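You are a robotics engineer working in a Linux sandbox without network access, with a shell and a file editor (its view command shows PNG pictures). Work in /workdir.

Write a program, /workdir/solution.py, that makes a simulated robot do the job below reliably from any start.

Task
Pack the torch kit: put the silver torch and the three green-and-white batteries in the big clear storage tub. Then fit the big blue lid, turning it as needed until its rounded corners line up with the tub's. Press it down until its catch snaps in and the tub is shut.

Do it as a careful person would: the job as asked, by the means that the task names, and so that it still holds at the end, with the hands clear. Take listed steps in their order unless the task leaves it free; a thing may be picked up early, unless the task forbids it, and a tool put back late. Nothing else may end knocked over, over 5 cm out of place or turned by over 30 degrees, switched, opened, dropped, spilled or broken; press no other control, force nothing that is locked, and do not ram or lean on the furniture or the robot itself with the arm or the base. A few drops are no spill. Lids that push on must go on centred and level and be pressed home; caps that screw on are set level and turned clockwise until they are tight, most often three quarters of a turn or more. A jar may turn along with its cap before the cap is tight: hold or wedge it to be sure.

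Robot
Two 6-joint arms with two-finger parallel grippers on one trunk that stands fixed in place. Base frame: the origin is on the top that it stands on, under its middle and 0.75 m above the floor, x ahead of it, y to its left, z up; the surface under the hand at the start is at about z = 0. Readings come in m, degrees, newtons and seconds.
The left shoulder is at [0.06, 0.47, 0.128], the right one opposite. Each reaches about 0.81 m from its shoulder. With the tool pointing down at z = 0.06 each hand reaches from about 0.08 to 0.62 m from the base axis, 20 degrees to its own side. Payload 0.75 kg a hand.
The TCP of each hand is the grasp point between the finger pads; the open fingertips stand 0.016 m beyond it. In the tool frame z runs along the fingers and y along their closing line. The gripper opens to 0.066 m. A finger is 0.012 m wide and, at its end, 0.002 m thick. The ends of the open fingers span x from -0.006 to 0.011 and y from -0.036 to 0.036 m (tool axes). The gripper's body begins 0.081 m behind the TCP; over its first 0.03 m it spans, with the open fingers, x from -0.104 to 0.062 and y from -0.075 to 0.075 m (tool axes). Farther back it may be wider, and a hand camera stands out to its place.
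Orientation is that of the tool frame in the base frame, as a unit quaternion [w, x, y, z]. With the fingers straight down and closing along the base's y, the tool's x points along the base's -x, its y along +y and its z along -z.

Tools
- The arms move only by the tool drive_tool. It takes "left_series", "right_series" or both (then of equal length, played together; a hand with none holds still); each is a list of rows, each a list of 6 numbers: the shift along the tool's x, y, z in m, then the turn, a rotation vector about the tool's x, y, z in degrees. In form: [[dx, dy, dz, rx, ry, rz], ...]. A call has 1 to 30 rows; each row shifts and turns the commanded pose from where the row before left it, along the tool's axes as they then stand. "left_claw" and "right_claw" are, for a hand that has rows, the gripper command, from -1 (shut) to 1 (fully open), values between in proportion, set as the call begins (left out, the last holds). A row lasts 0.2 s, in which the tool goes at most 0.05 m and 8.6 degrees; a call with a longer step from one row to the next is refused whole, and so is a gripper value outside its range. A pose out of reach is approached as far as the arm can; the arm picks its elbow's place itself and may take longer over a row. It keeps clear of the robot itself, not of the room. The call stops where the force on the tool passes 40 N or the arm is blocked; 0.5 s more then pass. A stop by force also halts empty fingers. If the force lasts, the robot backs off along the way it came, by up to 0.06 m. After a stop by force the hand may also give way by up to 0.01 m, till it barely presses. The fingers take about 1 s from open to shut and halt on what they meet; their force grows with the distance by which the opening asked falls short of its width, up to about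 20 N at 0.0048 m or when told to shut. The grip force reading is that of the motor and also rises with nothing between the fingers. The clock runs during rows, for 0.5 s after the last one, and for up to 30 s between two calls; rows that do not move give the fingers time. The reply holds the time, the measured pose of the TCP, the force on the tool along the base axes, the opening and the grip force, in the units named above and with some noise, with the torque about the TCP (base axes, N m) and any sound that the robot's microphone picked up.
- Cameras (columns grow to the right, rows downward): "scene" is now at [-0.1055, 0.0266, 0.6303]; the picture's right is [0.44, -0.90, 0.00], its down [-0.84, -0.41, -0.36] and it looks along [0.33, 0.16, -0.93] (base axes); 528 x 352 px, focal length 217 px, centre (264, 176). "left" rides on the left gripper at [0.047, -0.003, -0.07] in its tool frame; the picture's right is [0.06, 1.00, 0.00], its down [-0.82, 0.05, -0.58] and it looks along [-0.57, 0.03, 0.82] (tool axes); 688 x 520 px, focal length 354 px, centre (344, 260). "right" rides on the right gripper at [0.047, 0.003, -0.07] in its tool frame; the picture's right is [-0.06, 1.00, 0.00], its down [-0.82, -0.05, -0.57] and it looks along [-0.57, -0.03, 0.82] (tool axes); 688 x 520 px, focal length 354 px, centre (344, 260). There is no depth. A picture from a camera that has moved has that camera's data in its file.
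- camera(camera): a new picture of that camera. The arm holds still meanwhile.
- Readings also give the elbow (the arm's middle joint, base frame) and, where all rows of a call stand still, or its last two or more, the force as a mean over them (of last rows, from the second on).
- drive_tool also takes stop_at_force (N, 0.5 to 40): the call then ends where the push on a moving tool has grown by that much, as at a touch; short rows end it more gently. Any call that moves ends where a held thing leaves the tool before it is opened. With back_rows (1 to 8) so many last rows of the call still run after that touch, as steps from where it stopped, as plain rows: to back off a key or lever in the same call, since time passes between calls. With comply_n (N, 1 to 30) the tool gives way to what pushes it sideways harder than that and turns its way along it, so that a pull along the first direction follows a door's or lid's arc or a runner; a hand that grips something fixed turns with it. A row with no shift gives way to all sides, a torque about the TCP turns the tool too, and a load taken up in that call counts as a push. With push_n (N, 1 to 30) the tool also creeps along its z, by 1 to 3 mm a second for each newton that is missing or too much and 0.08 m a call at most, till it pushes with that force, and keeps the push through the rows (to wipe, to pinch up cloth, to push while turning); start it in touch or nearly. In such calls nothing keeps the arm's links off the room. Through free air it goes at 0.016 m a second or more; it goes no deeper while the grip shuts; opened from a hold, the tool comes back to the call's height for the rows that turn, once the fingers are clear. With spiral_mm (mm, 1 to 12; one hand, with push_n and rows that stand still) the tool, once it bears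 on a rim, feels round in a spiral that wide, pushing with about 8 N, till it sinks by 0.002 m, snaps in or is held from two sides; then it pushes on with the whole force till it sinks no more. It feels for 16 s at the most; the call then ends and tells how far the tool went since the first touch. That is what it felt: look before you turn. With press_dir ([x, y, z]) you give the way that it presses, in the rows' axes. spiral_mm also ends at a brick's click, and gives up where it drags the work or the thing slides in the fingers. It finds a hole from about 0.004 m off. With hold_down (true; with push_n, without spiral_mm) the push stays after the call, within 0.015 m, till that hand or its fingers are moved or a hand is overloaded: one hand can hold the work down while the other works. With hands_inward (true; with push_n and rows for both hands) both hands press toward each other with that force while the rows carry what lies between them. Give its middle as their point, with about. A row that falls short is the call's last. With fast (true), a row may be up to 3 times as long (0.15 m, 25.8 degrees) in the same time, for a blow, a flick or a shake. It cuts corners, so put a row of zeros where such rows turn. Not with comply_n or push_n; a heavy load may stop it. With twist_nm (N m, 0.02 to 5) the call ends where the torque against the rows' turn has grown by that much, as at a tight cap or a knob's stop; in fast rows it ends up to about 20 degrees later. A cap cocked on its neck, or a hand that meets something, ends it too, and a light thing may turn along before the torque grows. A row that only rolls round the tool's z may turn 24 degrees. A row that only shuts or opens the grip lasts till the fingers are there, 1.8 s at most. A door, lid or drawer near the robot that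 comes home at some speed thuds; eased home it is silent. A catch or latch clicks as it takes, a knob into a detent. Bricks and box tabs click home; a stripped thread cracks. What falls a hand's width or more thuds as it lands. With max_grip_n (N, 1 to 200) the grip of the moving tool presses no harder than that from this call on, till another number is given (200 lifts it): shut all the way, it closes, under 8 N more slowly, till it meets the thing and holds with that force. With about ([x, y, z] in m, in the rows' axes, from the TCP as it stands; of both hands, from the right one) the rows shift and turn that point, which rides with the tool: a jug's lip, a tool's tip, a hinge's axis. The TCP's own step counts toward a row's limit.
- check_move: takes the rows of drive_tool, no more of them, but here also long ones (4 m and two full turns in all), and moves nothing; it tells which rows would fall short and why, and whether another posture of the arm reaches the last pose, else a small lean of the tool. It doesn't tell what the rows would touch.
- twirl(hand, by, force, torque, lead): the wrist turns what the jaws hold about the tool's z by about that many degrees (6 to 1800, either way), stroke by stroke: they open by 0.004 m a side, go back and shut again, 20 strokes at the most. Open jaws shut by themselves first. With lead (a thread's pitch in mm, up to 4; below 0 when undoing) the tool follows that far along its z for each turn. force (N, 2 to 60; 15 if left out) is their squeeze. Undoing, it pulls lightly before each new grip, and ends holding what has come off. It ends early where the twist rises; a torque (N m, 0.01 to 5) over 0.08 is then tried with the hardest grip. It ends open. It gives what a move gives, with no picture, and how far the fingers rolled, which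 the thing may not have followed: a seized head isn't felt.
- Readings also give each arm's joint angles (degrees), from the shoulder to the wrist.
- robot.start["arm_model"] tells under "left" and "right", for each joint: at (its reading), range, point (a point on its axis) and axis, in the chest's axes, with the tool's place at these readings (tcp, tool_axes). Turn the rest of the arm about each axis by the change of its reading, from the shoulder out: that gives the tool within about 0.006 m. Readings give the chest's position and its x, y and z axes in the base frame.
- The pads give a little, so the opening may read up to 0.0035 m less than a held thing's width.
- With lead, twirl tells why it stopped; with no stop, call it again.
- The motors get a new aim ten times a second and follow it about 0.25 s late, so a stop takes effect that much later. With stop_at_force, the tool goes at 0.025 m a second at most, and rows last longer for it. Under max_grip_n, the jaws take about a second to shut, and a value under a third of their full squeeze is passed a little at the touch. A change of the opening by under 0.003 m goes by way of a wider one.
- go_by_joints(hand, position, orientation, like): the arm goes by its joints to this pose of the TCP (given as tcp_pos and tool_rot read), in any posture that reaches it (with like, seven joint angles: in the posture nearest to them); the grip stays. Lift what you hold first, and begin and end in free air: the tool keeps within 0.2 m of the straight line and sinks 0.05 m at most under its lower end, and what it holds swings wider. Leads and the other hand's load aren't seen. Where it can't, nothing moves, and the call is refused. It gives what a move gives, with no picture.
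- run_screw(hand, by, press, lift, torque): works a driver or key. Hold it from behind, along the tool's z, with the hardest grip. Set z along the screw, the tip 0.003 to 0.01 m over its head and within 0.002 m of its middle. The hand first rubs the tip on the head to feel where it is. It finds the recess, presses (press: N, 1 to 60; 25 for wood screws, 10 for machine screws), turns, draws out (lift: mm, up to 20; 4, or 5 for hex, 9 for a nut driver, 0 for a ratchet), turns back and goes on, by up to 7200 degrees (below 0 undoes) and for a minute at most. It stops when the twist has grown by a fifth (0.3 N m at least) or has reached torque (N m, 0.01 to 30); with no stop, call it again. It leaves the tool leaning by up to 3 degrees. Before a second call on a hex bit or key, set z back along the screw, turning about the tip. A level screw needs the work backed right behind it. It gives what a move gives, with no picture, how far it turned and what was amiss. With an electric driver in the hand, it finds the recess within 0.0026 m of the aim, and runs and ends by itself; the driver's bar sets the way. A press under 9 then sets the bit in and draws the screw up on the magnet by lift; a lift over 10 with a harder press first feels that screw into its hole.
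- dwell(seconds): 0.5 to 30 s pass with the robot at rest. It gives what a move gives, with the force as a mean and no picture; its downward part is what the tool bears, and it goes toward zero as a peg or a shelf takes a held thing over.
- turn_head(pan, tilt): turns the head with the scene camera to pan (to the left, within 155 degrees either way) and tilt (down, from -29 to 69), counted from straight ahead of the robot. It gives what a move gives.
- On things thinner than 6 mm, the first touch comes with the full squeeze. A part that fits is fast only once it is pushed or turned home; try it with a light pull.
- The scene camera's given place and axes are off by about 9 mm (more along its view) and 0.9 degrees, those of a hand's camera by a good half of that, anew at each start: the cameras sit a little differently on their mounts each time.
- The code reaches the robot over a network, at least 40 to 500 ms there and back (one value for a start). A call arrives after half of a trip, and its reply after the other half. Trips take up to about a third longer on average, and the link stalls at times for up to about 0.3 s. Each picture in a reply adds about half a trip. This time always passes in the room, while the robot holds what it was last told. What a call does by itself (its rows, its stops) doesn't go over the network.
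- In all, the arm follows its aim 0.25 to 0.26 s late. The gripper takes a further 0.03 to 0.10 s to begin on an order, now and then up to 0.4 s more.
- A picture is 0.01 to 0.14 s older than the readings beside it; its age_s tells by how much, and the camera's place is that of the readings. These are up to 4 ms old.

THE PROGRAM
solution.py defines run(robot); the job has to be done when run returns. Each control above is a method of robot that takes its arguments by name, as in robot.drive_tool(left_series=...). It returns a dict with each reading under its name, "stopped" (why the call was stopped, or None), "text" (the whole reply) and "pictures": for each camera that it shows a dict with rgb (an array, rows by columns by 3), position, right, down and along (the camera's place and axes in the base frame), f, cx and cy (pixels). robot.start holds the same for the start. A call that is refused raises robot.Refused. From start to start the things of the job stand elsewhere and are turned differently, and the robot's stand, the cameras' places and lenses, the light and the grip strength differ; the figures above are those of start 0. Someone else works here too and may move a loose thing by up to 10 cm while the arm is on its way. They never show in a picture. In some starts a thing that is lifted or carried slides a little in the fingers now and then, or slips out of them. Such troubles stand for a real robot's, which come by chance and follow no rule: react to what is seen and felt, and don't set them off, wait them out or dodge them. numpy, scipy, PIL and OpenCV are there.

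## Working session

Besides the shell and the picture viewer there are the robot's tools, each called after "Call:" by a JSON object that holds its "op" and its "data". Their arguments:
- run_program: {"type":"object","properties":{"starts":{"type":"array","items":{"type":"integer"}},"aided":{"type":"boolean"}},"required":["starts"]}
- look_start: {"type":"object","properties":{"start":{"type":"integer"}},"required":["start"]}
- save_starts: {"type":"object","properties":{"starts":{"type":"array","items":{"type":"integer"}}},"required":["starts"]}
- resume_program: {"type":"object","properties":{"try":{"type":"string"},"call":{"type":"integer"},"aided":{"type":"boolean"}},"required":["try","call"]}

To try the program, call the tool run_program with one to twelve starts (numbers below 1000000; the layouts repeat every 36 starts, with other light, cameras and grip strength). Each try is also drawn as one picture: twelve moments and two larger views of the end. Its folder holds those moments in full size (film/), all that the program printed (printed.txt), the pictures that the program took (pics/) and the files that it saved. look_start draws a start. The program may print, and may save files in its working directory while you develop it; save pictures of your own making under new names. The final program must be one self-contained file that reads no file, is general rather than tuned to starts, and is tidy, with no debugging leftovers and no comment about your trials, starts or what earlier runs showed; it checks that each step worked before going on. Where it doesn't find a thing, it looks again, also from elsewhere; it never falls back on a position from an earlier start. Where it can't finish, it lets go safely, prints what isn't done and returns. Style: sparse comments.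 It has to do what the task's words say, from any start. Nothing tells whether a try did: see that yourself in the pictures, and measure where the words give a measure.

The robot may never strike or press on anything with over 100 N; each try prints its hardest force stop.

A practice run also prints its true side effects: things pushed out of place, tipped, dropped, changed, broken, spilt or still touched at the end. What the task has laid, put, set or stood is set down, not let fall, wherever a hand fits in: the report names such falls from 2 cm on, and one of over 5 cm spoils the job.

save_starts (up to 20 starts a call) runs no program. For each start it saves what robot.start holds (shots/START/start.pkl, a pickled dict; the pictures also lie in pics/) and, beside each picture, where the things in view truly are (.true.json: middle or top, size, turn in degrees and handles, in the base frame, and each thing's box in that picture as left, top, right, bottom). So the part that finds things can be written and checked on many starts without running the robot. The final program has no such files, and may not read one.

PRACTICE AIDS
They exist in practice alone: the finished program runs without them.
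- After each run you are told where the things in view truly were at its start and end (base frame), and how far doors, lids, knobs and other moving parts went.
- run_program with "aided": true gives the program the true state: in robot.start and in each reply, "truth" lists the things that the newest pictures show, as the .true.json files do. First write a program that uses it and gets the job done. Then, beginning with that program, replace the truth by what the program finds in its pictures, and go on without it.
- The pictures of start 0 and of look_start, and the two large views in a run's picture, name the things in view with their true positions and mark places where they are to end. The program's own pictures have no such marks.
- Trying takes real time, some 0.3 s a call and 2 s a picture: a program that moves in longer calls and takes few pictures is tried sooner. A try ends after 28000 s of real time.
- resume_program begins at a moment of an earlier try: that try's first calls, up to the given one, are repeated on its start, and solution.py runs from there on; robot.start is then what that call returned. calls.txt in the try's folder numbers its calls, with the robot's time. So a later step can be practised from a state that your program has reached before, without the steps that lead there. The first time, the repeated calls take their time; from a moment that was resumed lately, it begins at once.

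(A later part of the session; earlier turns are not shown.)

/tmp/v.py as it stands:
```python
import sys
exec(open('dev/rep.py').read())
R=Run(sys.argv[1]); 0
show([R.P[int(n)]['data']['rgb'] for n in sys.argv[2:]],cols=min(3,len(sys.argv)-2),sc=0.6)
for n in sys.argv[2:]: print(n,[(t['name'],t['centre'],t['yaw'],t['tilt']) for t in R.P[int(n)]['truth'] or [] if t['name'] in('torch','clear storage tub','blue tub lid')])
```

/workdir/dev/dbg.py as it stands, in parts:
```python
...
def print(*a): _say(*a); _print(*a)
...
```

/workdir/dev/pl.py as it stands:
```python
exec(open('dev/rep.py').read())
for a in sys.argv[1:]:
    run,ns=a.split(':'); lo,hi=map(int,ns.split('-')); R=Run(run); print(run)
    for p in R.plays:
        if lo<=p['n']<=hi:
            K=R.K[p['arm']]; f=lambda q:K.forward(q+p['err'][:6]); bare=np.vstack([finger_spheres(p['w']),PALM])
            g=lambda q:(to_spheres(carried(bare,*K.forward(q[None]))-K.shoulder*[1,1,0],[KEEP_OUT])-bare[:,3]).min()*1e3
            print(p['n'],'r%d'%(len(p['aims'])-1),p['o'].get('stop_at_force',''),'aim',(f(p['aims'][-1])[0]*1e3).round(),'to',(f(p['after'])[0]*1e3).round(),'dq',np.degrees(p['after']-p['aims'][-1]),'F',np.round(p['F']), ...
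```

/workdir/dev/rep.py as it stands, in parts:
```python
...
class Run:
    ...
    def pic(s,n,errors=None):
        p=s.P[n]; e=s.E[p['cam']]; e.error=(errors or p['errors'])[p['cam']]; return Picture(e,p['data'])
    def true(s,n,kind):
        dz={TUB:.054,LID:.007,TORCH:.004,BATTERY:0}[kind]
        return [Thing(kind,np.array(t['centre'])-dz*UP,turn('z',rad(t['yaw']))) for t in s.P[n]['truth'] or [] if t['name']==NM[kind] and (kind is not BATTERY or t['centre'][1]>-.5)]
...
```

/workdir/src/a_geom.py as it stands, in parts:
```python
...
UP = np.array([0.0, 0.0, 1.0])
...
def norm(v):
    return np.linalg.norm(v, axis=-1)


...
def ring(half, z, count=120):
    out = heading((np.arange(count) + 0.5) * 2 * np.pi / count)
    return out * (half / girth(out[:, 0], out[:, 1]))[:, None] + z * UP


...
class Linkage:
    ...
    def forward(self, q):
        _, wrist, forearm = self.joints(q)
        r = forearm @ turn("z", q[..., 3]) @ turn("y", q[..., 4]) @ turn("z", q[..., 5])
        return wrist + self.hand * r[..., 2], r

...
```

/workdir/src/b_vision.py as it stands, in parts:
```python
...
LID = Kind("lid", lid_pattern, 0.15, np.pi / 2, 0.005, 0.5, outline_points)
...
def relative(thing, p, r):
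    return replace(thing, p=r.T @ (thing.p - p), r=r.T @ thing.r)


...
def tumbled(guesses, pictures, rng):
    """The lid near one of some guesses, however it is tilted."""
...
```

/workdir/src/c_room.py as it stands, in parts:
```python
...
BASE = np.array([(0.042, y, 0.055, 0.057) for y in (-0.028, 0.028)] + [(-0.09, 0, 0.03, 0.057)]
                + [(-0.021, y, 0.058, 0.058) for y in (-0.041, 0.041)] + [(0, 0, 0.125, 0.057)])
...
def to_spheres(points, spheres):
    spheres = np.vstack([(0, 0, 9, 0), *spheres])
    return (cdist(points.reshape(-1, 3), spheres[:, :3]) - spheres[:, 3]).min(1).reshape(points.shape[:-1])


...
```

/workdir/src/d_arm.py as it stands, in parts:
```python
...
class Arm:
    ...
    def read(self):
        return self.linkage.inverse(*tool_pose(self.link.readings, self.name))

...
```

```bash
cd /workdir; python dev/pl.py 033_start15:185-208 033_start34:290-300 033_start10:334-342 | cut -c1-200; python /tmp/v.py 033_start15 203 204; grep -n "reference\|held\|pinch\|drive trouble" runs/033_start35/log.txt | cut -c1-330
```

```text
033_start15
185 r3  aim [ 183. -471.  302.] to [ 185. -470.  300.] dq [ 0.4  0.6  0.3  0.  -0.3  0.6] F [ 6. -2.  3.] w34.9 ko 176/174 
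186 r13  aim [ 260. -446.   70.] to [ 259. -446.   70.] dq [ 0.3  0.  -0.  -0.3  0.1  0.4] F [3. 1. 8.] w34.9 ko 79/78 
190 r6 20 aim [ 267. -443.   40.] to [ 267. -442.   39.] dq [ 0.3  0.6 -0.3 -0.2  0.2  0.6] F [ 1. -1.  6.] w34.9 ko 82/82 
191 r5 20 aim [ 267. -445.   25.] to [ 268. -444.   24.] dq [ 0.2  0.5 -0.4  0.1  0.1 -0.1] F [3. 0. 7.] w34.9 ko 75/76 
192 r4 13 aim [ 267. -446.   17.] to [ 268. -444.   21.] dq [ 0.  -0.5 -0.5  0.4  1.   0.2] F [0. 1. 5.] w34.5 ko 71/74 row 4 (right hand):
193 r2  aim [ 267. -444.   17.] to [ 268. -444.   21.] dq [-0.  -0.5 -0.4 -0.1  1.   0.7] F [ 4. -4. 20.] w34.6 ko 72/74 
194 r2  aim [ 268. -444.   21.] to [ 268. -444.   21.] dq [0. 0. 0. 0. 0. 0.] F [ 2.  0. 10.] w34.6 ko 74/74 
195 r5  aim [ 268. -444.   21.] to [ 268. -445.   21.] dq [-0.  -0.1  0.  -0.1 -0.1 -0.2] F [-7. -2.  2.] w24.4 ko 74/74 
196 r2 13 aim [ 269. -445.   18.] to [ 270. -445.   20.] dq [ 0.3 -0.3 -0.2 -0.4  0.5  0.5] F [ 2. -2.  2.] w24.2 ko 73/74 row 2 (right hand):
197 r2  aim [ 267. -445.   17.] to [ 270. -445.   20.] dq [-0.  -0.4 -0.5  0.   0.5 -0.3] F [ 3. -0.  8.] w24.3 ko 71/74 
198 r2  aim [ 270. -445.   20.] to [ 269. -445.   20.] dq [-0.   0.   0.1 -0.2  0.2  0.1] F [-2.  0. -1.] w24.7 ko 74/74 
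199 r2  aim [ 269. -445.   20.] to [ 268. -445.   20.] dq [-0.   0.1 -0.1 -0.1  0.1 -0.1] F [ 2.  0. -0.] w24.7 ko 74/74 
200 r5  aim [ 269. -445.   20.] to [ 268. -445.   21.] dq [ 0.   0.1 -0.1 -0.1  0.4  0.2] F [ 0. -0.  0.] w16.2 ko 74/74 
201 r8  aim [ 272. -444.   79.] to [ 267. -444.   71.] dq [-0.   1.8  0.4 -0.1  0.2 -0.3] F [ -1.  -0. -12.] w15.3 ko 91/85 
202 r15  aim [ 266. -444.  195.] to [ 266. -446.  187.] dq [-0.4  1.9  0.3 -0.2  0.3 -0.7] F [ -0.  -2. -10.] w14.7 ko 130/125 
205 r23  aim [ 277. -447.  183.] to [ 268. -449.  191.] dq [-0.2 -3.7  1.5 -0.7 -0.4 -1.5] F [ 4. -1.  2.] w14.6 ko 132/130 row 23 (right hand)
207 r4  aim [ 270. -448.  194.] to [ 267. -449.  194.] dq [-0.2 -0.9  0.7 -0.1 -0.3  0.2] F [-20.  -0.  -1.] w14.6 ko 133/131 
208 r15  aim [ 276. -446.   58.] to [ 267. -451.  181.] dq [ -1.6 -14.2  -8.6   0.9  21.9   3.6] F [-3.  1. -5.] w14.6 ko 91/123 row 5 (right hand):
033_start34
290 r3  aim [ 183. -470.  303.] to [ 186. -470.  300.] dq [ 0.2  0.7  0.2 -0.1 -0.4  0.5] F [4. 2. 2.] w34.9 ko 175/174 
291 r15  aim [ 287. -574.   69.] to [ 287. -575.   69.] dq [ 0.1  0.2 -0.2 -0.3  0.1  0.2] F [ 1. -0.  7.] w34.9 ko 64/65 
295 r6 20 aim [ 293. -575.   39.] to [ 293. -576.   40.] dq [-0.  -0.2 -0.1 -0.4 -0.1  0.7] F [-1. -0.  5.] w34.9 ko 61/61 
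296 r5 20 aim [ 292. -577.   25.] to [ 293. -578.   25.] dq [ 0.   0.2 -0.3 -0.3  0.   0. ] F [-4.  2. 14.] w34.1 ko 58/59 
297 r4 13 aim [ 293. -575.   17.] to [ 292. -578.   25.] dq [-0.7 -1.7 -0.5 -2.   1.4  2.2] F [-2.  2.  1.] w34.4 ko 56/58 row 3 (right hand):
298 r4  aim [ 293. -575.   17.] to [ 292. -577.   25.] dq [-0.7 -1.8 -0.3 -1.6  1.3  1.6] F [-2.  3.  6.] w35.8 ko 56/58 row 4 (right hand):
300 r4  aim [ 292. -577.   25.] to [ 293. -575.   26.] dq [ 0.1 -0.1  0.1  0.4  0.5 -0.1] F [-4.  2. 14.] w43.3 ko 58/57 
033_start10
337 r6 20 aim [ 275. -527.   39.] to [ 274. -527.   38.] dq [-0.2 -0.   0.2  0.  -0.  -0. ] F [-2. -3.  7.] w34.6 ko 23/22 
338 r5 20 aim [ 275. -529.   24.] to [ 274. -529.   23.] dq [-0.   0.   0.2  0.1 -0.2 -0.2] F [-5. -2. 13.] w34.2 ko 18/17 
339 r4 13 aim [ 280. -531.   20.] to [ 274. -529.   23.] dq [-0.7 -2.   0.5 -3.1  1.6  3.6] F [-2.  0.  5.] w33.8 ko 22/17 row 3 (right hand):
340 r4  aim [ 278. -530.   18.] to [ 277. -530.   23.] dq [-0.3 -1.7  0.2 -1.1  0.5  1.4] F [-3.  1.  7.] w35.4 ko 20/19 row 4 (right hand):
342 r4  aim [ 277. -530.   23.] to [ 278. -528.   24.] dq [-0.1  0.  -0.1  0.3  0.9 -0.4] F [-7.  7. 14.] w42.9 ko 19/19 
203 [('torch', [0.266, -0.03, 0.026], -119.0, 0), ('clear storage tub', [0.257, -0.034, 0.054], -89.0, 0), ('blue tub lid', [0.258, -0.321, 0.163], -91.0, 28)]
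204 [('torch', [0.266, -0.03, 0.026], -119.0, 0), ('clear storage tub', [0.257, -0.034, 0.054], -89.0, 0), ('blue tub lid', [0.258, -0.321, 0.164], -91.0, 28)]
118:[1578 #608] drive trouble stopped in row 4 (left hand): the force on the tool passed its limit at 41 N (the readings are from after the stop); the commanded pose is now the measured one aim [ -60.6   13.9  133.5   -4.2   72.6 -154.8] read [ -60.7   13.   132.2   -4.9   74.5 -155.1] rows 4 pos [102.5 361.7  23. ]
128:[1643 #637] drive trouble stopped in row 4 (left hand): the force on the tool passed its limit at 45 N (the readings are from after the stop); the commanded pose is now the measured one aim [ -60.4   13.9  133.5   -4.7   72.5 -155.5] read [ -60.6   13.   132.2   -4.8   74.5 -155.9] rows 4 pos [103.1 362.   23.2]
152:[1881 #745]  pinch right elbow 133 c0.9 lean 18 roll 12 [   3.4 -122.8   20.6] seat right elbow 82 c0.3 lean 18 roll 11 [   1.6 -122.9  120.6]
153:[1887 #749]  reference [ 1.   0.4 -1.3] [ 0.2 -0.3 -0.1] 240.0
155:[1918 #768]  held lid at [ 214. -274.  164.] err [ 5.1 -3.7  5. ] yaw -1.3 sc 104.00 tilt 22 true [24] w 0.0160
157:[1929 #769] drive trouble stopped in row 16 (right hand): the force on the tool passed its limit at 40 N (the readings are from after the stop); the commanded pose is now the measured one aim [  8.3  -0.4 108.2  16.2 105.    6.5] read [  9.3  -7.4 110.1  15.3 102.5   6.4] rows 20 pos [ 214.7 -396.1  196.2]
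161:[1934 #771] drive trouble stopped in row 8 (right hand): the force on the tool passed its limit at 40 N (the readings are from after the stop); the commanded pose is now the measured one aim [  8.3  -2.  107.5  16.4 107.3   7.1] read [  8.8  -5.2 108.2  16.5 107.3   7.3] rows 8 pos [ 210.9 -395.5  205.8]
165:[1938 #774] drive trouble stopped in row 6 (right hand): the force on the tool passed its limit at 40 N (the readings are from after the stop); the commanded pose is now the measured one aim [ 11.6  13.6 121.1  13.9  79.7  -2.7] read [  9.7  -2.9 110.   15.8 105.8   6.3] rows 16 pos [ 209.6 -394.8  189.8]
169:[1943 #777] drive trouble stopped in row 8 (right hand): the force on the tool passed its limit at 40 N (the readings are from after the stop); the commanded pose is now the measured one aim [ 11.6  13.6 121.1  13.9  79.7  -2.7] read [ 10.2   0.2 114.5  14.6  99.4   3.3] rows 15 pos [ 209.4 -396.1  154.7]
```

View /workdir/runs/033_start15/film.png

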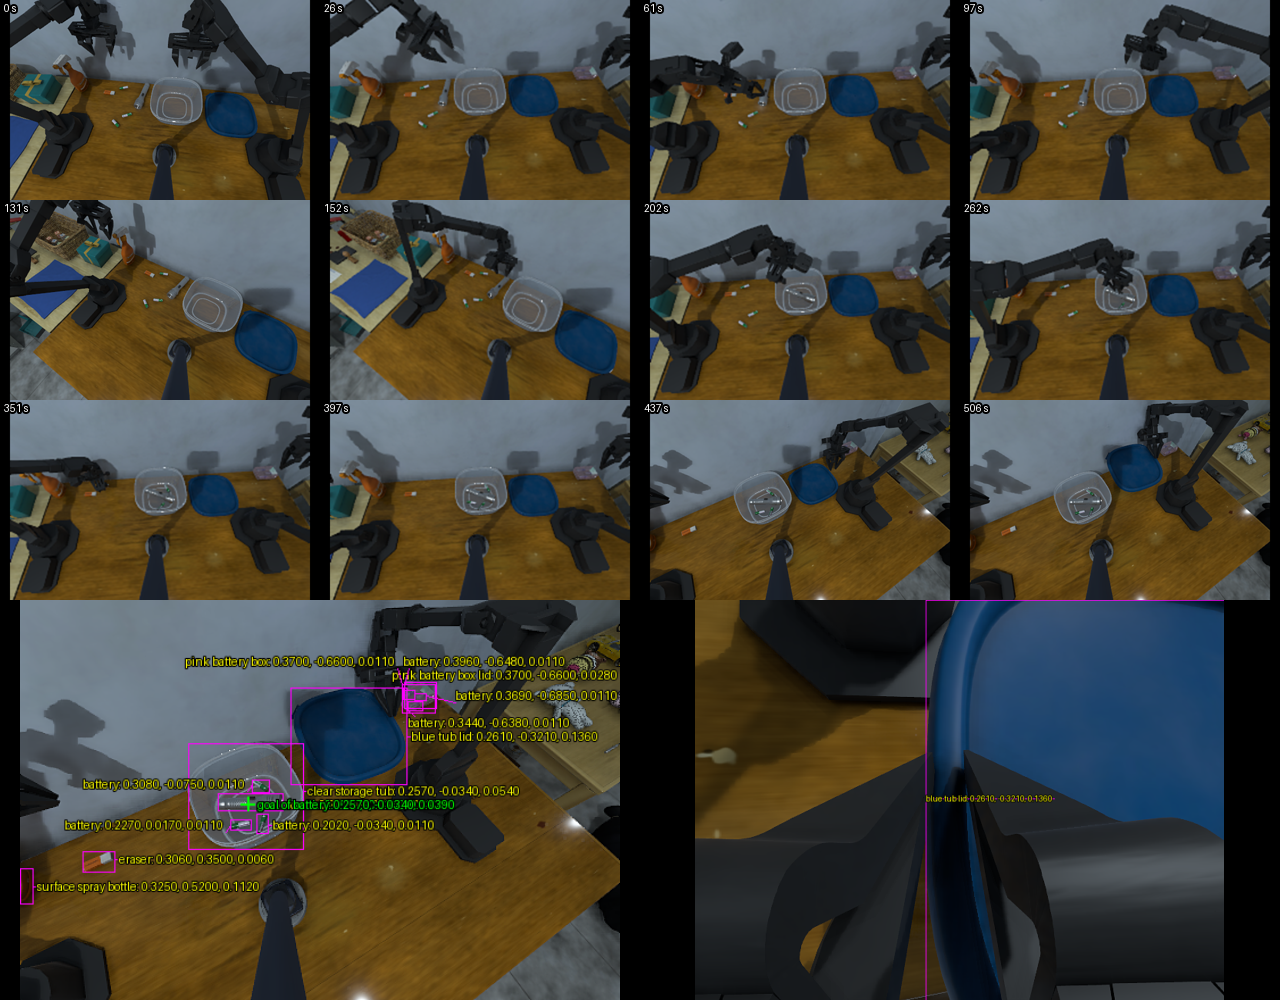

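```bash
cd /workdir; for r in runs/028_* runs/029_* runs/033_*; do grep -H " pinch \| held \|left the tool" $r/log.txt | grep -v "Setback\|drive trouble" | sed -e 's#runs/##; s#/log.txt##; s/seat.*//; s/err.*sc//; s/the commanded.*//' | cut -c1-150; done; cat dev/rep.py; cat dev/off.py
```

```text
028_start11:[ 624 #276]  pinch left elbow 31 c2.8 lean 35 roll 8 [ -7.3 121.7  19.4] 
028_start13:[ 683 #300]  pinch right elbow 125 c0.5 lean 35 roll 8 [   8.9 -121.6   19.4] 
028_start13:[ 716 #320] STOP stopped in row 7 (right hand): the held thing left the tool; 
028_start13:[ 739 #330]  pinch right elbow 118 c0.8 lean 29 roll 8 [   8.  -121.7   19.8] 
028_start25:[ 751 #319]  pinch right elbow 142 c0.3 lean 35 roll 8 [  -8.1 -121.7   19.4] 
028_start35:[ 341 #133] STOP stopped in row 3 (left hand): the held thing left the tool; 
028_start4:[ 652 #299]  pinch right elbow 120 c0.2 lean 35 roll 8 [121.7  -8.4  19.4] 
028_start4:[ 762 #343]  pinch right elbow 121 c0.1 lean 35 roll 8 [121.  -15.4  19.4] 
029_start14:[ 522 #227]  pinch right elbow 145 c0.9 lean 29 roll 8 [  -7.  -121.8   19.8] 
029_start14:[ 570 #251]  held lid at [ 292. -354.  159.]  113.00 tilt 1 true [1] w 0.0164
029_start17:[ 569 #216]  pinch right elbow 149 c0.4 lean 35 roll 8 [-121.6   -9.    19.4] 
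029_start17:[ 621 #242]  held lid at [ 297. -270.  159.]  92.00 tilt 2 true [1] w 0.0161
029_start19:[ 442 #183]  pinch right elbow 146 c3.0 lean 29 roll 8 [  -8.5 -121.7   19.8] 
029_start19:[ 487 #207]  held lid at [ 289. -374.  160.]  112.00 tilt 2 true [1] w 0.0165
029_start22:[ 527 #212]  pinch right elbow 146 c0.9 lean 29 roll 8 [  -6.5 -121.8   19.8] 
029_start22:[ 574 #237] STOP stopped in row 3 (right hand): the held thing left the tool; 
029_start22:[ 593 #246]  pinch right elbow 146 c1.7 lean 29 roll 8 [  -6.5 -121.8   19.8] 
029_start22:[ 635 #270] STOP stopped in row 1 (right hand): the held thing left the tool; 
029_start22:[ 658 #280]  pinch right elbow 145 c1.3 lean 29 roll 8 [  -4.5 -121.9   19.8] 
029_start22:[ 700 #303] STOP stopped in row 3 (right hand): the held thing left the tool; 
029_start22:[ 720 #312]  pinch right elbow 146 c1.6 lean 29 roll 8 [  -8.  -121.7   19.8] 
029_start22:[ 767 #340]  held lid at [ 290. -359.  164.]  118.00 tilt 1 true [1] w 0.0159
029_start22:[ 848 #384]  pinch right elbow 109 c0.6 lean 36 roll 6 [  -8.1 -121.3   23. ] 
029_start22:[ 891 #403] STOP stopped in row 9 (right hand): the held thing left the tool; 
029_start22:[ 915 #411]  pinch right elbow 112 c0.6 lean 36 roll 7 [  -3.8 -121.7   21.1] 
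029_start22:[ 959 #435]  held lid at [270. -68. 164.]  107.00 tilt 1 true [1] w 0.0162
029_start3:[ 549 #216]  pinch right elbow 146 c0.4 lean 35 roll 8 [  -7.8 -121.7   19.4] 
029_start3:[ 595 #240]  held lid at [ 300. -410.  152.]  115.00 tilt 8 true [7] w 0.0163
029_start30:[ 557 #227]  pinch right elbow 112 c0.3 lean 35 roll 8 [-121.7    8.3   19.4] 
029_start30:[ 600 #249]  held lid at [ 252. -275.  171.]  77.00 tilt 1 true [1] w 0.0161
029_start34:[ 216 #77] STOP stopped in row 1 (right hand): the held thing left the tool; 
029_start48:[ 525 #198]  pinch left elbow 34 c1.8 lean 35 roll 8 [-121.7    7.9   19.4] 
029_start48:[ 583 #221]  held lid at [ 241. -200.  153.]  70.00 tilt 4 true [4] w 0.0158
029_start48:[ 641 #241]  pinch right elbow 107 c1.5 lean 29 roll 8 [-121.7    8.2   19.8] 
029_start48:[ 690 #265]  held lid at [ 237. -239.  163.]  79.00 tilt 3 true [2] w 0.0160
029_start8:[ 508 #220]  pinch right elbow 117 c1.8 lean 29 roll 8 [-121.8    6.8   19.8] 
029_start8:[ 549 #243]  held lid at [ 234. -273.  164.]  80.00 tilt 3 true [3] w 0.0158
033_start0:[ 473 #219]  pinch right elbow 131 c0.5 lean 30 roll 12 [   8.3 -122.5   20.6] 
033_start0:[ 506 #239] STOP stopped in row 5 (right hand): the held thing left the tool; 
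033_start0:[ 540 #251]  pinch right elbow 128 c0.1 lean 30 roll 12 [ -11.5 -122.2   20.6] 
033_start0:[ 577 #275]  held lid at [ 225. -264.  166.]  113.00 tilt 1 true [1] w 0.0164
033_start10:[ 787 #326]  pinch right elbow 142 c0.3 lean 30 roll 12 [  -6.5 -122.6   20.6] 
033_start10:[ 839 #349]  pinch right elbow 142 c0.2 lean 30 roll 12 [  -7.  -122.5   20.6] 
033_start10:[ 887 #376]  held lid at [ 289. -409.  161.]  125.00 tilt 6 true [7] w 0.0162
033_start15:[ 401 #179]  pinch right elbow 124 c0.9 lean 18 roll 12 [   2.4 -122.8   20.6] 
033_start15:[ 457 #204]  held lid at [ 264. -322.  161.]  98.00 tilt 26 true [28] w 0.0147
033_start34:[ 711 #283]  pinch right elbow 136 c0.4 lean 30 roll 12 [  -7.5 -122.5   20.6] 
033_start34:[ 767 #307]  pinch right elbow 135 c0.3 lean 30 roll 12 [  -6.4 -122.6   20.6] 
033_start34:[ 812 #333]  held lid at [ 296. -455.  166.]  101.00 tilt 11 true [12] w 0.0159
033_start35:[1881 #745]  pinch right elbow 133 c0.9 lean 18 roll 12 [   3.4 -122.8   20.6] 
033_start35:[1918 #768]  held lid at [ 214. -274.  164.]  104.00 tilt 22 true [24] w 0.0160
033_start5:[1221 #495] STOP stopped in row 9 (left hand): the held thing left the tool; 
033_start5:[1377 #565]  pinch right elbow 141 c0.9 lean 18 roll 12 [  -3.7 -122.8   20.6] 
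033_start5:[1421 #589]  held lid at [ 242. -232.  163.]  110.00 tilt 1 true [1] w 0.0143
033_start9:[ 444 #181]  pinch right elbow 128 c0.1 lean 30 roll 12 [   7.6 -122.5   20.6] 
033_start9:[ 483 #204]  held lid at [ 210. -273.  166.]  115.00 tilt 29 true [31] w 0.0140
033_start9:[ 502 #207] STOP stopped in row 1 (right hand): the held thing left the tool; 
033_start9:[ 526 #215]  pinch left elbow 75 c0.3 lean 30 roll 11 [-36.8 117.1  21.1] 
033_start9:[ 571 #239]  held lid at [246. -72. 167.]  107.00 tilt 1 true [1] w 0.0157
import pickle,sys,time,glob
exec(''.join(open(f).read() for f in sorted(glob.glob('src/[a-f]_*.py'))))
np.set_printoptions(precision=1, suppress=True, linewidth=220)
NM={TORCH:'torch',BATTERY:'battery',TUB:'clear storage tub',LID:'blue tub lid'}
class Run:
    def __init__(s,run):
        D=pickle.load(open(glob.glob(f'runs/{run}/dbg.pkl')[0],'rb')); s.S=S=D['start']; s.plays=D['plays']
        s.K={h:Linkage(S['arm_model'][h],np.array(S['chest position'])) for h in ('left','right')}
        s.E={h:Eye(h,S,s.K.get(h)) for h in ('left','right','scene')}
        s.P={p['n']:p for p in D['pics']}
    def pic(s,n,errors=None):
        p=s.P[n]; e=s.E[p['cam']]; e.error=(errors or p['errors'])[p['cam']]; return Picture(e,p['data'])
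    def true(s,n,kind):
        dz={TUB:.054,LID:.007,TORCH:.004,BATTERY:0}[kind]
        return [Thing(kind,np.array(t['centre'])-dz*UP,turn('z',rad(t['yaw']))) for t in s.P[n]['truth'] or [] if t['name']==NM[kind] and (kind is not BATTERY or t['centre'][1]>-.5)]
def show(ims,out='/tmp/a.png',cols=3,sc=0.6):
    ims=[cv2.resize(np.clip(i,0,255).astype(np.uint8),None,fx=sc,fy=sc,interpolation=cv2.INTER_AREA) for i in ims]
    ims=[i if i.ndim==3 else np.dstack([i]*3) for i in ims]
    H=max(i.shape[0] for i in ims);W=max(i.shape[1] for i in ims)
    ims=[cv2.copyMakeBorder(i,0,H-i.shape[0],0,W-i.shape[1],0) for i in ims]
    while len(ims)%cols: ims.append(np.zeros_like(ims[0]))
    cv2.imwrite(out,np.vstack([np.hstack(ims[i:i+cols]) for i in range(0,len(ims),cols)])[...,::-1])
import pickle,sys,time,glob
exec(''.join(open(f).read() for f in sorted(glob.glob('src/[a-f]_*.py'))))
sys.path.insert(0,'dev'); from lay import things,STARTS
np.set_printoptions(precision=3, suppress=True, linewidth=200)
class FakeLink:
    def __init__(s,S): s.readings=dict(S)
def setq(arm,q):
    p,r=arm.linkage.forward(q); x,y,z,w=Rotation.from_matrix(r).as_quat()
    arm.link.readings[arm.name+'_tcp_pos']=p; arm.link.readings[arm.name+'_tool_rot']=[w,x,y,z]
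def world(s):
    S=pickle.load(open(f'shots/{s}/start.pkl','rb')); T=things(s)
    link=FakeLink(S); room=Room(); rng=np.random.default_rng(0)
    room.arms=[Arm(h,link,room,rng) for h in('left','right')]
    mk=lambda k,t,z:Thing(k,np.array([*t['centre'][:2],z]),turn('z',rad(t['yaw'])))
    room.wall=0.38 if s%36 in(5,8,12) else 0.43
    for t in T:
        n=t['name']
        if 'storage' in n: room.tub=mk(TUB,t,0)
        if n=='blue tub lid': room.lid=mk(LID,t,0)
        if n=='torch': room.things.append(mk(TORCH,t,.018))
        if n=='battery' and t['centre'][1]>0: room.things.append(mk(BATTERY,t,.007))
        if n=='eraser': room.clutter.append(np.array([[*(np.array(t['centre'])+heading(rad(t['yaw']))*u)[:2],0.003,0.013] for u in np.linspace(-.035,.035,5)]))
        if n=='surface spray bottle': room.clutter.append(np.array([[t['centre'][0]+.01,t['centre'][1],z,r] for z,r in((.03,.045),(.075,.045),(.12,.045),(.18,.065))]))
    if room.lid is None: room.lid=Thing(LID,room.tub.p*[1,1,0]+[0.01,-0.29,0],np.eye(3))
    for a in room.arms: setq(a,REST); a.margin=0.02
    return room
def desc(st):
    r=st.r; return '%s c%.1f e%d l%2d r%2d'%(st.arm.name[0],st.cost,np.degrees(st.entry[2]),np.degrees(np.arccos(-r[2,2])),np.degrees(np.arcsin(abs(r[2,1]))))
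def job_for(s):
    room=world(s); job=Job.__new__(Job); job.room=room; job.arms=room.arms; job.rng=room.arms[0].rng; job.tries=Counter()
    for a in room.arms: a.reaches=lambda *a:True
    return job
if __name__=='__main__':
  for s in ([int(a) for a in sys.argv[1:]] or STARTS):
    job=job_for(s); room=job.room; t0=time.time(); out='%2d'%(s%36)
    for _ in range(8):
        if not job.loose(): break
        th=min(job.loose(),key=lambda t:(t.kind is BATTERY,job.closest(t.p).radius(t.p))); plan=job.plan_move(th)
        if th.kind is BATTERY and job.closest(th.p).radius(th.p)<CRAMPED and (not plan or plan[0].station.cost>3.2):
            w=job.plan_shove(th,[t for t in job.loose() if t.kind is BATTERY and t is not th])
            if w:
                g,S=w; u=S.stroke/norm(S.stroke); out+=' | SHOVE(%s) %.1f'%(plan and '%.1f'%plan[0].station.cost,S.cost)
                th.p=th.p+S.stroke-0.008*u; out+=' %s'%((th.p[:2]*1e3).round()); continue
            out+=' | NOSHOVE'
        if not plan: out+=' | NONE'; room.forget(th); continue
        g,P=plan
        room.forget(th); room.put(absolute(g.load,P.p,P.r))
        out+=' | %s%s >%s%s'%(desc(g.station),{.066:"E",.03:"s",.034:"S"}.get(g.opening,""),'' if job.in_tub(room.things[-1]) else 'RELAY',desc(P)[1:])
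    try: g,seat=job.plan_lid([g for a in job.arms for g in pinches(a,room.lid)]); out+=' | LID %s >%s'%(desc(g.station),desc(seat)[1:])
    except Trouble: out+=' | LID NONE'
    print(out,'%.0fs'%(time.time()-t0),flush=True)
```

```bash
cd /workdir; cat > dev/tilt.py <<'EOF'
exec(open('dev/rep.py').read())
rng=np.random.default_rng(0)
for a in sys.argv[1:]:
    run,n=a.split(':'); n=int(n); R=Run(run)
    ns=[k for k in R.P if n-2<=k<=n]; P=[R.pic(k) for k in ns]; t=R.true(ns[-1],LID)[0]
    lid=tumbled([t],P,rng)
    p=[p for p in R.plays if p['n']<ns[0]][-1]; K=R.K[p['arm']]; tp,tr=K.forward(p['after']+p['err'][:6])
    out=(tp-lid.p)*[1,1,0]; out/=norm(out); along=np.cross(UP,out); v=np.cross(UP,lid.r[:,2])
    rel=relative(lid,tp,tr)
    print(a,'sc',lid.score,'tilt about out %.0f along %.0f'%(np.degrees(np.arcsin(v@out)),np.degrees(np.arcsin(v@along))),'tool z . out %.0f along %.0f'%(np.degrees(np.arcsin(tr[:,2]@out)),np.degrees(np.arcsin(tr[:,2]@along))),'lid in tool',rel.p*1e3,'normal in tool',rel.r[:,2]*100,'tcp in lid',(lid.r.T@(tp-lid.p))*1e3,'w',p['w'])
EOF
python dev/tilt.py 033_start15:204 033_start35:768 033_start9:204 033_start34:333 033_start10:376 033_start0:275 033_start5:589 033_start9:239 029_start3:240 029_start14:251 029_start48:221 029_start8:243; cat dev/x4.py | head -50
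```

```text
033_start15:204 sc 105.0 tilt about out 28 along -3 tool z . out -11 along -15 lid in tool [-19.4 111.5  51.1] normal in tool [ 67.   25.7 -69.7] tcp in lid [121.6  15.3  20. ] w 0.0147
033_start35:768 sc 103.0 tilt about out 21 along 1 tool z . out -11 along -14 lid in tool [-14.5 117.4  39.6] normal in tool [ 56.7  18.5 -80.3] tcp in lid [122.7  13.3  18.3] w 0.016
033_start9:204 sc 115.0 tilt about out 29 along 1 tool z . out -6 along -30 lid in tool [-32.9 115.4  30.6] normal in tool [ 84.2  21.2 -49.7] tcp in lid [121.8  12.7  18.5] w 0.014
033_start34:333 sc 113.0 tilt about out 12 along -0 tool z . out -14 along 26 lid in tool [  9.7 105.7  52.9] normal in tool [-25.9  22.6 -93.9] tcp in lid [115.2  -0.2  28.4] w 0.0159
033_start10:376 sc 127.0 tilt about out 6 along -2 tool z . out -13 along 27 lid in tool [ 15.5 114.3  49.7] normal in tool [-36.3  24.  -90. ] tcp in lid [123.4  -3.2  22.9] w 0.0162
033_start0:275 sc 113.0 tilt about out 0 along -0 tool z . out -11 along -27 lid in tool [-18.3 116.8  42.6] normal in tool [ 45.   20.9 -86.8] tcp in lid [123.8   4.3  20.8] w 0.0164
033_start5:589 sc 110.0 tilt about out 0 along 0 tool z . out -12 along 14 lid in tool [  6.3 112.7  47.1] normal in tool [-23.1  19.1 -95.4] tcp in lid [119.7  -3.3  24.9] w 0.0143
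033_start9:239 sc 110.0 tilt about out 1 along -1 tool z . out -11 along 27 lid in tool [ -14.7 -118.9   41.5] normal in tool [ 44.6 -20.6 -87.1] tcp in lid [  -6.1 -125.3   18.3] w 0.0157
029_start3:240 sc 117.0 tilt about out 7 along -4 tool z . out -10 along 34 lid in tool [ 17.  110.3  47.4] normal in tool [-46.7  21.7 -85.7] tcp in lid [118.5  -5.5  24.7] w 0.0163
029_start14:251 sc 114.0 tilt about out -0 along -1 tool z . out -9 along 27 lid in tool [ 13.  112.   39.7] normal in tool [-45.9  14.9 -87.6] tcp in lid [117.   -2.1  24. ] w 0.0164
029_start48:221 sc 69.0 tilt about out -1 along -4 tool z . out -6 along 34 lid in tool [ 28.3 114.1  39.7] normal in tool [-56.3  19.8 -80.3] tcp in lid [   1.5 -121.5   25.2] w 0.0158
029_start8:243 sc 80.0 tilt about out -1 along -3 tool z . out -7 along 28 lid in tool [ -15.6 -116.6   34.5] normal in tool [ 49.2 -17.3 -85.4] tcp in lid [  -4.3 -121.4   17. ] w 0.0158
def RESUME(robot):
    job=_resume(robot,'028_start0',91); room=job.room; arm=job.arms[0]
    th=min(room.things,key=lambda t:norm(t.p-[.156,.462,0])); arm.rise(0.17); arm.grip(0.032)
    rng=np.random.default_rng(0); N=6000; shown=0
    for centre,az in (((.178,.452),0),((.02,.372),-110),((.10,.375),-70)):
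        r=attitude(rng.uniform(-np.pi,np.pi,N),rad(rng.uniform(-16,16,N)),rad(rng.uniform(-50,50,N)))
        p=np.column_stack([centre[0]+rng.uniform(-.008,.008,N),centre[1]+rng.uniform(-.008,.008,N),reach_down(r,0.021)-0.003])
        q=arm.linkage.inverse(p,r); e=arm.linkage.inverse(p-0.075*r[...,2],r); G=room.gaps(arm,q,0.032,None,[th],True); E=room.gaps(arm,e,0.032,None,[th],True)
        ok=np.flatnonzero((G[:,[0,1]].min(1)>0.01)&(E[:,[0,1,2]].min(1)>0.01)&(G[:,2]>-0.012)&(G[:,2]<0.004))
        out=[]
        for i in ok[:36]:
            rows=arm.rows(np.vstack([np.linspace(arm.q,e[i],6),q[i]])-arm.eye.error[:6])
            t=job.link.call('check_move',left_series=rows)['text']
            m=re.search(r"(\d+) \(row",t); sh=re.findall(r"(\d\.\d+) m",t)
            out.append((G[i,2]*1e3,(m[1]+':'+(sh[-1] if sh else '?')) if m else 'ok'))
            if m and shown<2: _say(t[:400]); shown+=1
        _say(centre,' '.join('%.0f=%s'%o for o in sorted(out)))
```

```bash
cd /workdir; cat > dev/near.py <<'EOF'
exec(open('dev/rep.py').read())
for a in sys.argv[1:]:
    run,n=a.split(':'); n=int(n); R=Run(run)
    ns=[k for k in R.P if k<n-8 and R.true(k,LID)]; t=R.true(ns[-1],LID)[0]
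    pts=ring(0.1285,0.005,200)@t.r.T+t.p; b=BASE+[.06,-.47,0,0]
    d=[to_spheres(pts+z*UP,[b]).min()*1e3 for z in (0,.03,.05,.08,.11,.14)]
    k=to_spheres(pts+.05*UP,[b]).argmin()
    print(a,(t.p*1e3).round(),np.array(d),(pts[k]*1e3).round(),[k for k in ns[-3:]])
EOF
python dev/near.py 033_start15:204 033_start35:768 033_start9:204 033_start34:333 033_start10:376 033_start0:239 033_start0:275 033_start5:589 029_start3:240 029_start14:251 029_start19:207 029_start22:237 029_start22:340 029_start30:249 029_start17:242 029_start8:243 028_start13:320; python /tmp/v.py 033_start15 187 189 203; python dev/pl.py 033_start35:763-767 033_start9:199-203 033_start34:328-332 | cut -c1-200
```

```text
033_start15:204 [ 256. -320.    0.] [15.1 -1.3 -5.   3.  22.4 46.9] [ 146. -414.    5.] [184, 187, 189]
033_start35:768 [ 203. -270.    0.] [19.4  4.2  0.8  8.1 26.3 47. ] [ 125. -389.    5.] [749, 752, 754]
033_start9:204 [ 188. -270.    0.] [15.6 -0.7 -4.3  3.6 22.8 39.8] [ 118. -392.    5.] [185, 188, 190]
033_start34:333 [ 290. -453.    0.] [20.7  5.8  2.5  9.7 27.5 46.5] [ 162. -443.    5.] [313, 316, 318]
033_start10:376 [ 290. -406.    0.] [21.3  6.5  3.2 10.3 28.  49.6] [ 162. -437.    5.] [356, 359, 361]
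033_start0:239 [ 173. -270.    0.] [12.9 -4.3 -8.2  0.3 20.3 33.5] [ 112. -394.    5.] [223, 226, 228]
033_start0:275 [ 218. -264.    0.] [31.8 19.  16.4 22.3 37.8 59.1] [ 132. -375.    5.] [257, 260, 262]
033_start5:589 [ 240. -228.    0.] [65.4 56.5 54.7 58.6 69.8 86.4] [ 154. -343.    5.] [569, 572, 574]
029_start3:240 [ 290. -407.    0.] [21.2  6.4  3.1 10.2 28.  49.5] [ 162. -438.    5.] [221, 224, 226]
029_start14:251 [ 290. -347.    0.] [29.6 16.5 13.7 19.8 35.7 57.4] [ 169. -421.    5.] [232, 235, 237]
029_start19:207 [ 290. -371.    0.] [24.6 10.5  7.5 14.1 31.1 53.7] [ 165. -428.    5.] [188, 191, 193]
029_start22:237 [ 290. -345.    0.] [30.1 17.1 14.3 20.4 36.2 57.8] [ 169. -419.    5.] [217, 220, 222]
029_start22:340 [ 290. -358.    0.] [27.  13.4 10.5 16.8 33.3 55.5] [ 167. -423.    5.] [318, 321, 323]
029_start30:249 [ 247. -270.    0.] [37.4 25.6 23.1 28.6 43.1 63.5] [ 149. -377.    5.] [231, 234, 236]
029_start17:242 [ 290. -264.    0.] [67.1 58.4 56.6 60.5 71.5 87.9] [ 186. -365.    5.] [220, 224, 226]
029_start8:243 [ 240. -274.    0.] [31.2 18.4 15.7 21.6 37.2 58.7] [ 146. -384.    5.] [225, 228, 230]
028_start13:320 [ 185. -270.    0.] [15.  -1.5 -5.2  2.9 22.3 38.4] [ 115. -392.    5.] [304, 307, 309]
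187 [('torch', [0.266, -0.03, 0.026], -119.0, 0), ('clear storage tub', [0.257, -0.034, 0.054], -89.0, 0), ('blue tub lid', [0.256, -0.32, 0.007], -90.0, 0)]
189 [('torch', [0.266, -0.03, 0.026], -119.0, 0), ('clear storage tub', [0.257, -0.034, 0.054], -89.0, 0), ('blue tub lid', [0.256, -0.32, 0.007], -90.0, 0)]
203 [('torch', [0.266, -0.03, 0.026], -119.0, 0), ('clear storage tub', [0.257, -0.034, 0.054], -89.0, 0), ('blue tub lid', [0.258, -0.321, 0.163], -91.0, 28)]
033_start35
763 r2  aim [ 213. -394.   21.] to [ 213. -394.   21.] dq [-0.  -0.  -0.   0.   0.   0.2] F [5. 2. 4.] w23.3 ko 30/30 
764 r5  aim [ 213. -394.   21.] to [ 212. -394.   21.] dq [ 0.1 -0.1  0.  -0.1  0.   0.6] F [ 7. -0. -1.] w16.7 ko 30/30 
765 r8  aim [ 219. -394.   77.] to [ 216. -395.   70.] dq [ 0.1  1.4  0.5 -0.2 -0.4 -0.3] F [  2.   1. -12.] w16.0 ko 51/47 
766 r15  aim [ 215. -396.  193.] to [ 215. -395.  186.] dq [ 0.4  1.1  0.8 -0.3 -0.6  0.2] F [ 2.  2. -8.] w16.0 ko 101/96 
033_start9
199 r2  aim [ 202. -393.   18.] to [ 201. -394.   18.] dq [ 0.1  0.1 -0.1 -0.1  0.2  0.1] F [ 2. -0.  3.] w24.2 ko 33/33 
200 r5  aim [ 202. -393.   18.] to [ 201. -393.   18.] dq [0.  0.2 0.  0.  0.2 0.1] F [-2. -0.  6.] w16.0 ko 34/34 
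201 r8  aim [ 206. -393.   77.] to [ 200. -393.   70.] dq [0.2 1.8 0.6 0.1 0.1 0.2] F [ -0.  -0. -12.] w14.5 ko 38/32 
202 r15  aim [ 199. -393.  193.] to [ 199. -394.  186.] dq [-0.   1.8  0.6 -0.4  0.   0.2] F [  2.  -1. -10.] w14.0 ko 94/88 
033_start34
328 r2  aim [ 296. -577.   24.] to [ 296. -577.   24.] dq [ 0.   0.  -0.1 -0.3  0.2  0.3] F [-4.  3. -0.] w24.6 ko 61/61 
329 r5  aim [ 296. -577.   24.] to [ 295. -577.   24.] dq [ 0.2 -0.1 -0.1 -0.6  0.1  0.9] F [-2.  1. -0.] w16.3 ko 61/61 
330 r7  aim [ 296. -580.   79.] to [ 293. -577.   71.] dq [ 0.4  1.1  0.5 -0.6 -0.1 -0.2] F [  2.  -1. -12.] w16.2 ko 79/74 
331 r15  aim [ 291. -577.  195.] to [ 292. -576.  187.] dq [ 0.2  1.7  0.2 -0.   0.2 -0.6] F [ 2.  0. -9.] w15.9 ko 156/153 
```

```bash
cd /workdir; python dev/pl.py 033_start35:603-609 033_start35:633-637| cut -c1-200;  grep -v "recover\|STOP\|drive trouble" runs/033_start1/log.txt | sed -n '5,40p' | cut -c1-230; grep -n "drive trouble" runs/033_start1/log.txt runs/033_start5/log.txt | cut -c1-60,200-
```

```text
033_start35
604 r11 20 aim [110. 353.  39.] to [112. 350.  42.] dq [-0.   0.2 -1.   0.1  0.8 -0.1] F [ 2. -2.  6.] w31.6 ko 10/14 
605 r2  aim [110. 355.  37.] to [110. 354.  38.] dq [ 0.2  0.1 -0.4 -0.3  0.3 -0.1] F [ 3. -3.  5.] w31.6 ko 9/10 
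606 r6 20 aim [103. 363.  24.] to [102. 361.  24.] dq [-0.2  0.3 -0.3 -0.2 -0.  -0.4] F [ 3. -3.  6.] w31.6 ko 5/7 
607 r5 13 aim [102. 368.  16.] to [103. 362.  23.] dq [-0.5 -0.8 -1.3 -0.5  2.  -0.4] F [-1. -2.  4.] w30.9 ko 4/6 row 5 (left hand): 
608 r4  aim [102. 368.  16.] to [102. 362.  23.] dq [-0.1 -0.8 -1.2 -0.7  1.9 -0.3] F [-3. -2.  6.] w31.2 ko 4/6 row 4 (left hand): 
033_start35
634 r10 20 aim [110. 353.  39.] to [112. 353.  40.] dq [ 0.  -0.  -0.3  0.4  0.4 -0.1] F [ 2. -2.  7.] w32.1 ko 10/10 
635 r7 20 aim [103. 363.  24.] to [105. 362.  24.] dq [-0.1  0.9 -0.8  0.3  0.5 -0.6] F [ 3. -3.  7.] w32.1 ko 5/7 
636 r5 13 aim [101. 367.  16.] to [104. 362.  23.] dq [-0.3 -0.2 -1.7  0.3  2.5 -0.2] F [ 0. -2.  4.] w31.2 ko 4/6 row 4 (left hand): 
637 r4  aim [101. 367.  16.] to [103. 362.  23.] dq [-0.3 -0.9 -1.3 -0.1  2.  -0.4] F [-1. -4.  3.] w33.6 ko 4/6 row 4 (left hand): 
[ 144 #55] kit ['battery at [186. 395.   7.] err [2.  2.1 0. ] yaw -0.8 sc 0.67', 'torch at [242. 256.  18.] err [11.  0.  0.] yaw 3.5 sc 0.63', 'battery at [ 50. 391.   7.] err [2.5 2.3 0. ] yaw -3.6 sc 0.62', 'battery at [312. 4
[ 152 #58]  see l torch at [240. 252.  18.] err [ 9. -4.  0.] yaw -1.9 sc 0.80 el 54
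[ 152 #58]  grip left elbow 129 c0.4 lean 15 roll 14 w 0.0294 0.054 place left elbow 77 c0.4 lean 9 roll 6 [206.5  83.8  25.1]
[ 158 #61]  agreement 0.64
[ 166 #65] Setback: stopped in row 4 (left hand): the force on the tool passed its limit at 50 N (the readings are from after the stop); the commanded pose is now the measured one
[ 175 #71]  see l torch at [242. 254.  18.] err [11. -2.  0.] yaw -0.0 sc 0.76 el 68
[ 175 #71]  grip left elbow 123 c0.3 lean 14 roll 14 w 0.0294 0.054 place left elbow 71 c0.4 lean 4 roll 4 [206.6  83.1  24.5]
[ 181 #74]  agreement 0.72
[ 199 #85]  took w 0.0272 from-plan [0.4 0.  1.2] torch at [244. 267.  67.] err [10.9 -2.7  1. ] yaw -0.0 sc 0.76
[ 227 #96]  laid pos-plan [ 1.5 -3.1  1.4] lean 4 F [-5.8, 14.2, 7.7]
[ 241 #101]  see l battery at [ 45. 391.   7.] err [-1.6  1.9  0. ] yaw 0.0 sc 0.72 el 58
[ 241 #101]  drag? None
[ 252 #103]  shove ('left elbow 110 c1.9 lean 14 roll 0', 'left elbow 127 c11.3 lean 18 roll 12', array([ 10., 344.,  19.]), array([32., -3.,  0.]))
[ 258 #106]  see l battery at [307. 471.   7.] err [-1.6  3.3  0. ] yaw -2.9 sc 0.45 el 58
[ 266 #109]  see l battery at [ 45. 390.   7.] err [-2.1  1.1  0. ] yaw -0.4 sc 0.75 el 56
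[ 273 #111]  shove ('left elbow 109 c1.4 lean 14 roll 0', 'left elbow 127 c10.8 lean 18 roll 12', array([  9., 343.,  19.]), array([32., -4.,  0.]))
[ 296 #116]  see l battery at [306. 472.   7.] err [-2.6  3.7  0. ] yaw -0.2 sc 0.67 el 52
[ 317 #128]  took w 0.0127 from-plan [-3.1  1.3  1.9] battery at [315. 463.  57.] err [-6.   5.6  2.4] yaw -0.2 sc 0.45
[ 356 #140]  laid pos-plan [ 0.4 -0.4  0. ] lean 17 F [2.0, 2.6, 2.6]
[ 398 #152]  laid pos-plan [ 0.6 -0.3 -0.1] lean 14 F [-1.5, -0.5, 9.0]
[ 413 #158]  see l battery at [ 69. 395.   7.] err [-2.2  1.8  0. ] yaw 0.3 sc 0.61 el 61
[ 413 #158]  drag? None
[ 413 #158]  shove None
[ 413 #158] Setback: no way to move the battery
[ 425 #163]  see l battery at [ 70. 394.   7.] err [-1.4  1.5  0. ] yaw 1.5 sc 0.62 el 59
[ 425 #163]  drag? None
[ 425 #163]  shove None
[ 425 #163] Setback: no way to move the battery
[ 437 #168]  see l battery at [ 69. 394.   7.] err [-1.7  1.4  0. ] yaw 1.0 sc 0.61 el 63
[ 437 #168]  drag? None
[ 437 #168]  shove None
[ 437 #168] Setback: no way to move the battery
[ 450 #173]  see l battery at [183. 396.   7.] err [-0.6  2.6  0. ] yaw -0.7 sc 0.86 el 78
[ 450 #174]  grip left elbow 123 c0.7 lean 21 roll 0 w 0.05 0.066 place left elbow 71 c0.2 lean 10 roll 0 [163.6 107.   21.6]
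[ 456 #177]  see l battery at [183. 396.   7.] err [-1.3  2.7  0. ] yaw -0.3 sc 0.85 el 86
[ 476 #189]  took w 0.0492 from-plan [-1.6 -0.7 -0.6] battery at [197. 385.  58.] err [-3.   2.8  0.1] yaw -1.2 sc 0.86
runs/033_start1/log.txt:10:[ 166 #65] drive trouble stopped measured one aim [-45.7   4.1 134.3 -19.7  29.1 -11.9] read [-45.4   2.6 133.8 -18.9  31.  -13. ] rows 4 pos [223.6 258.7  24.8]
runs/033_start5/log.txt:88:[1221 #495] drive trouble stoppedead [-27.2   0.7 111.   13.6  99.4  44.4] rows 30 pos [239.2 426.2 158.2]
```

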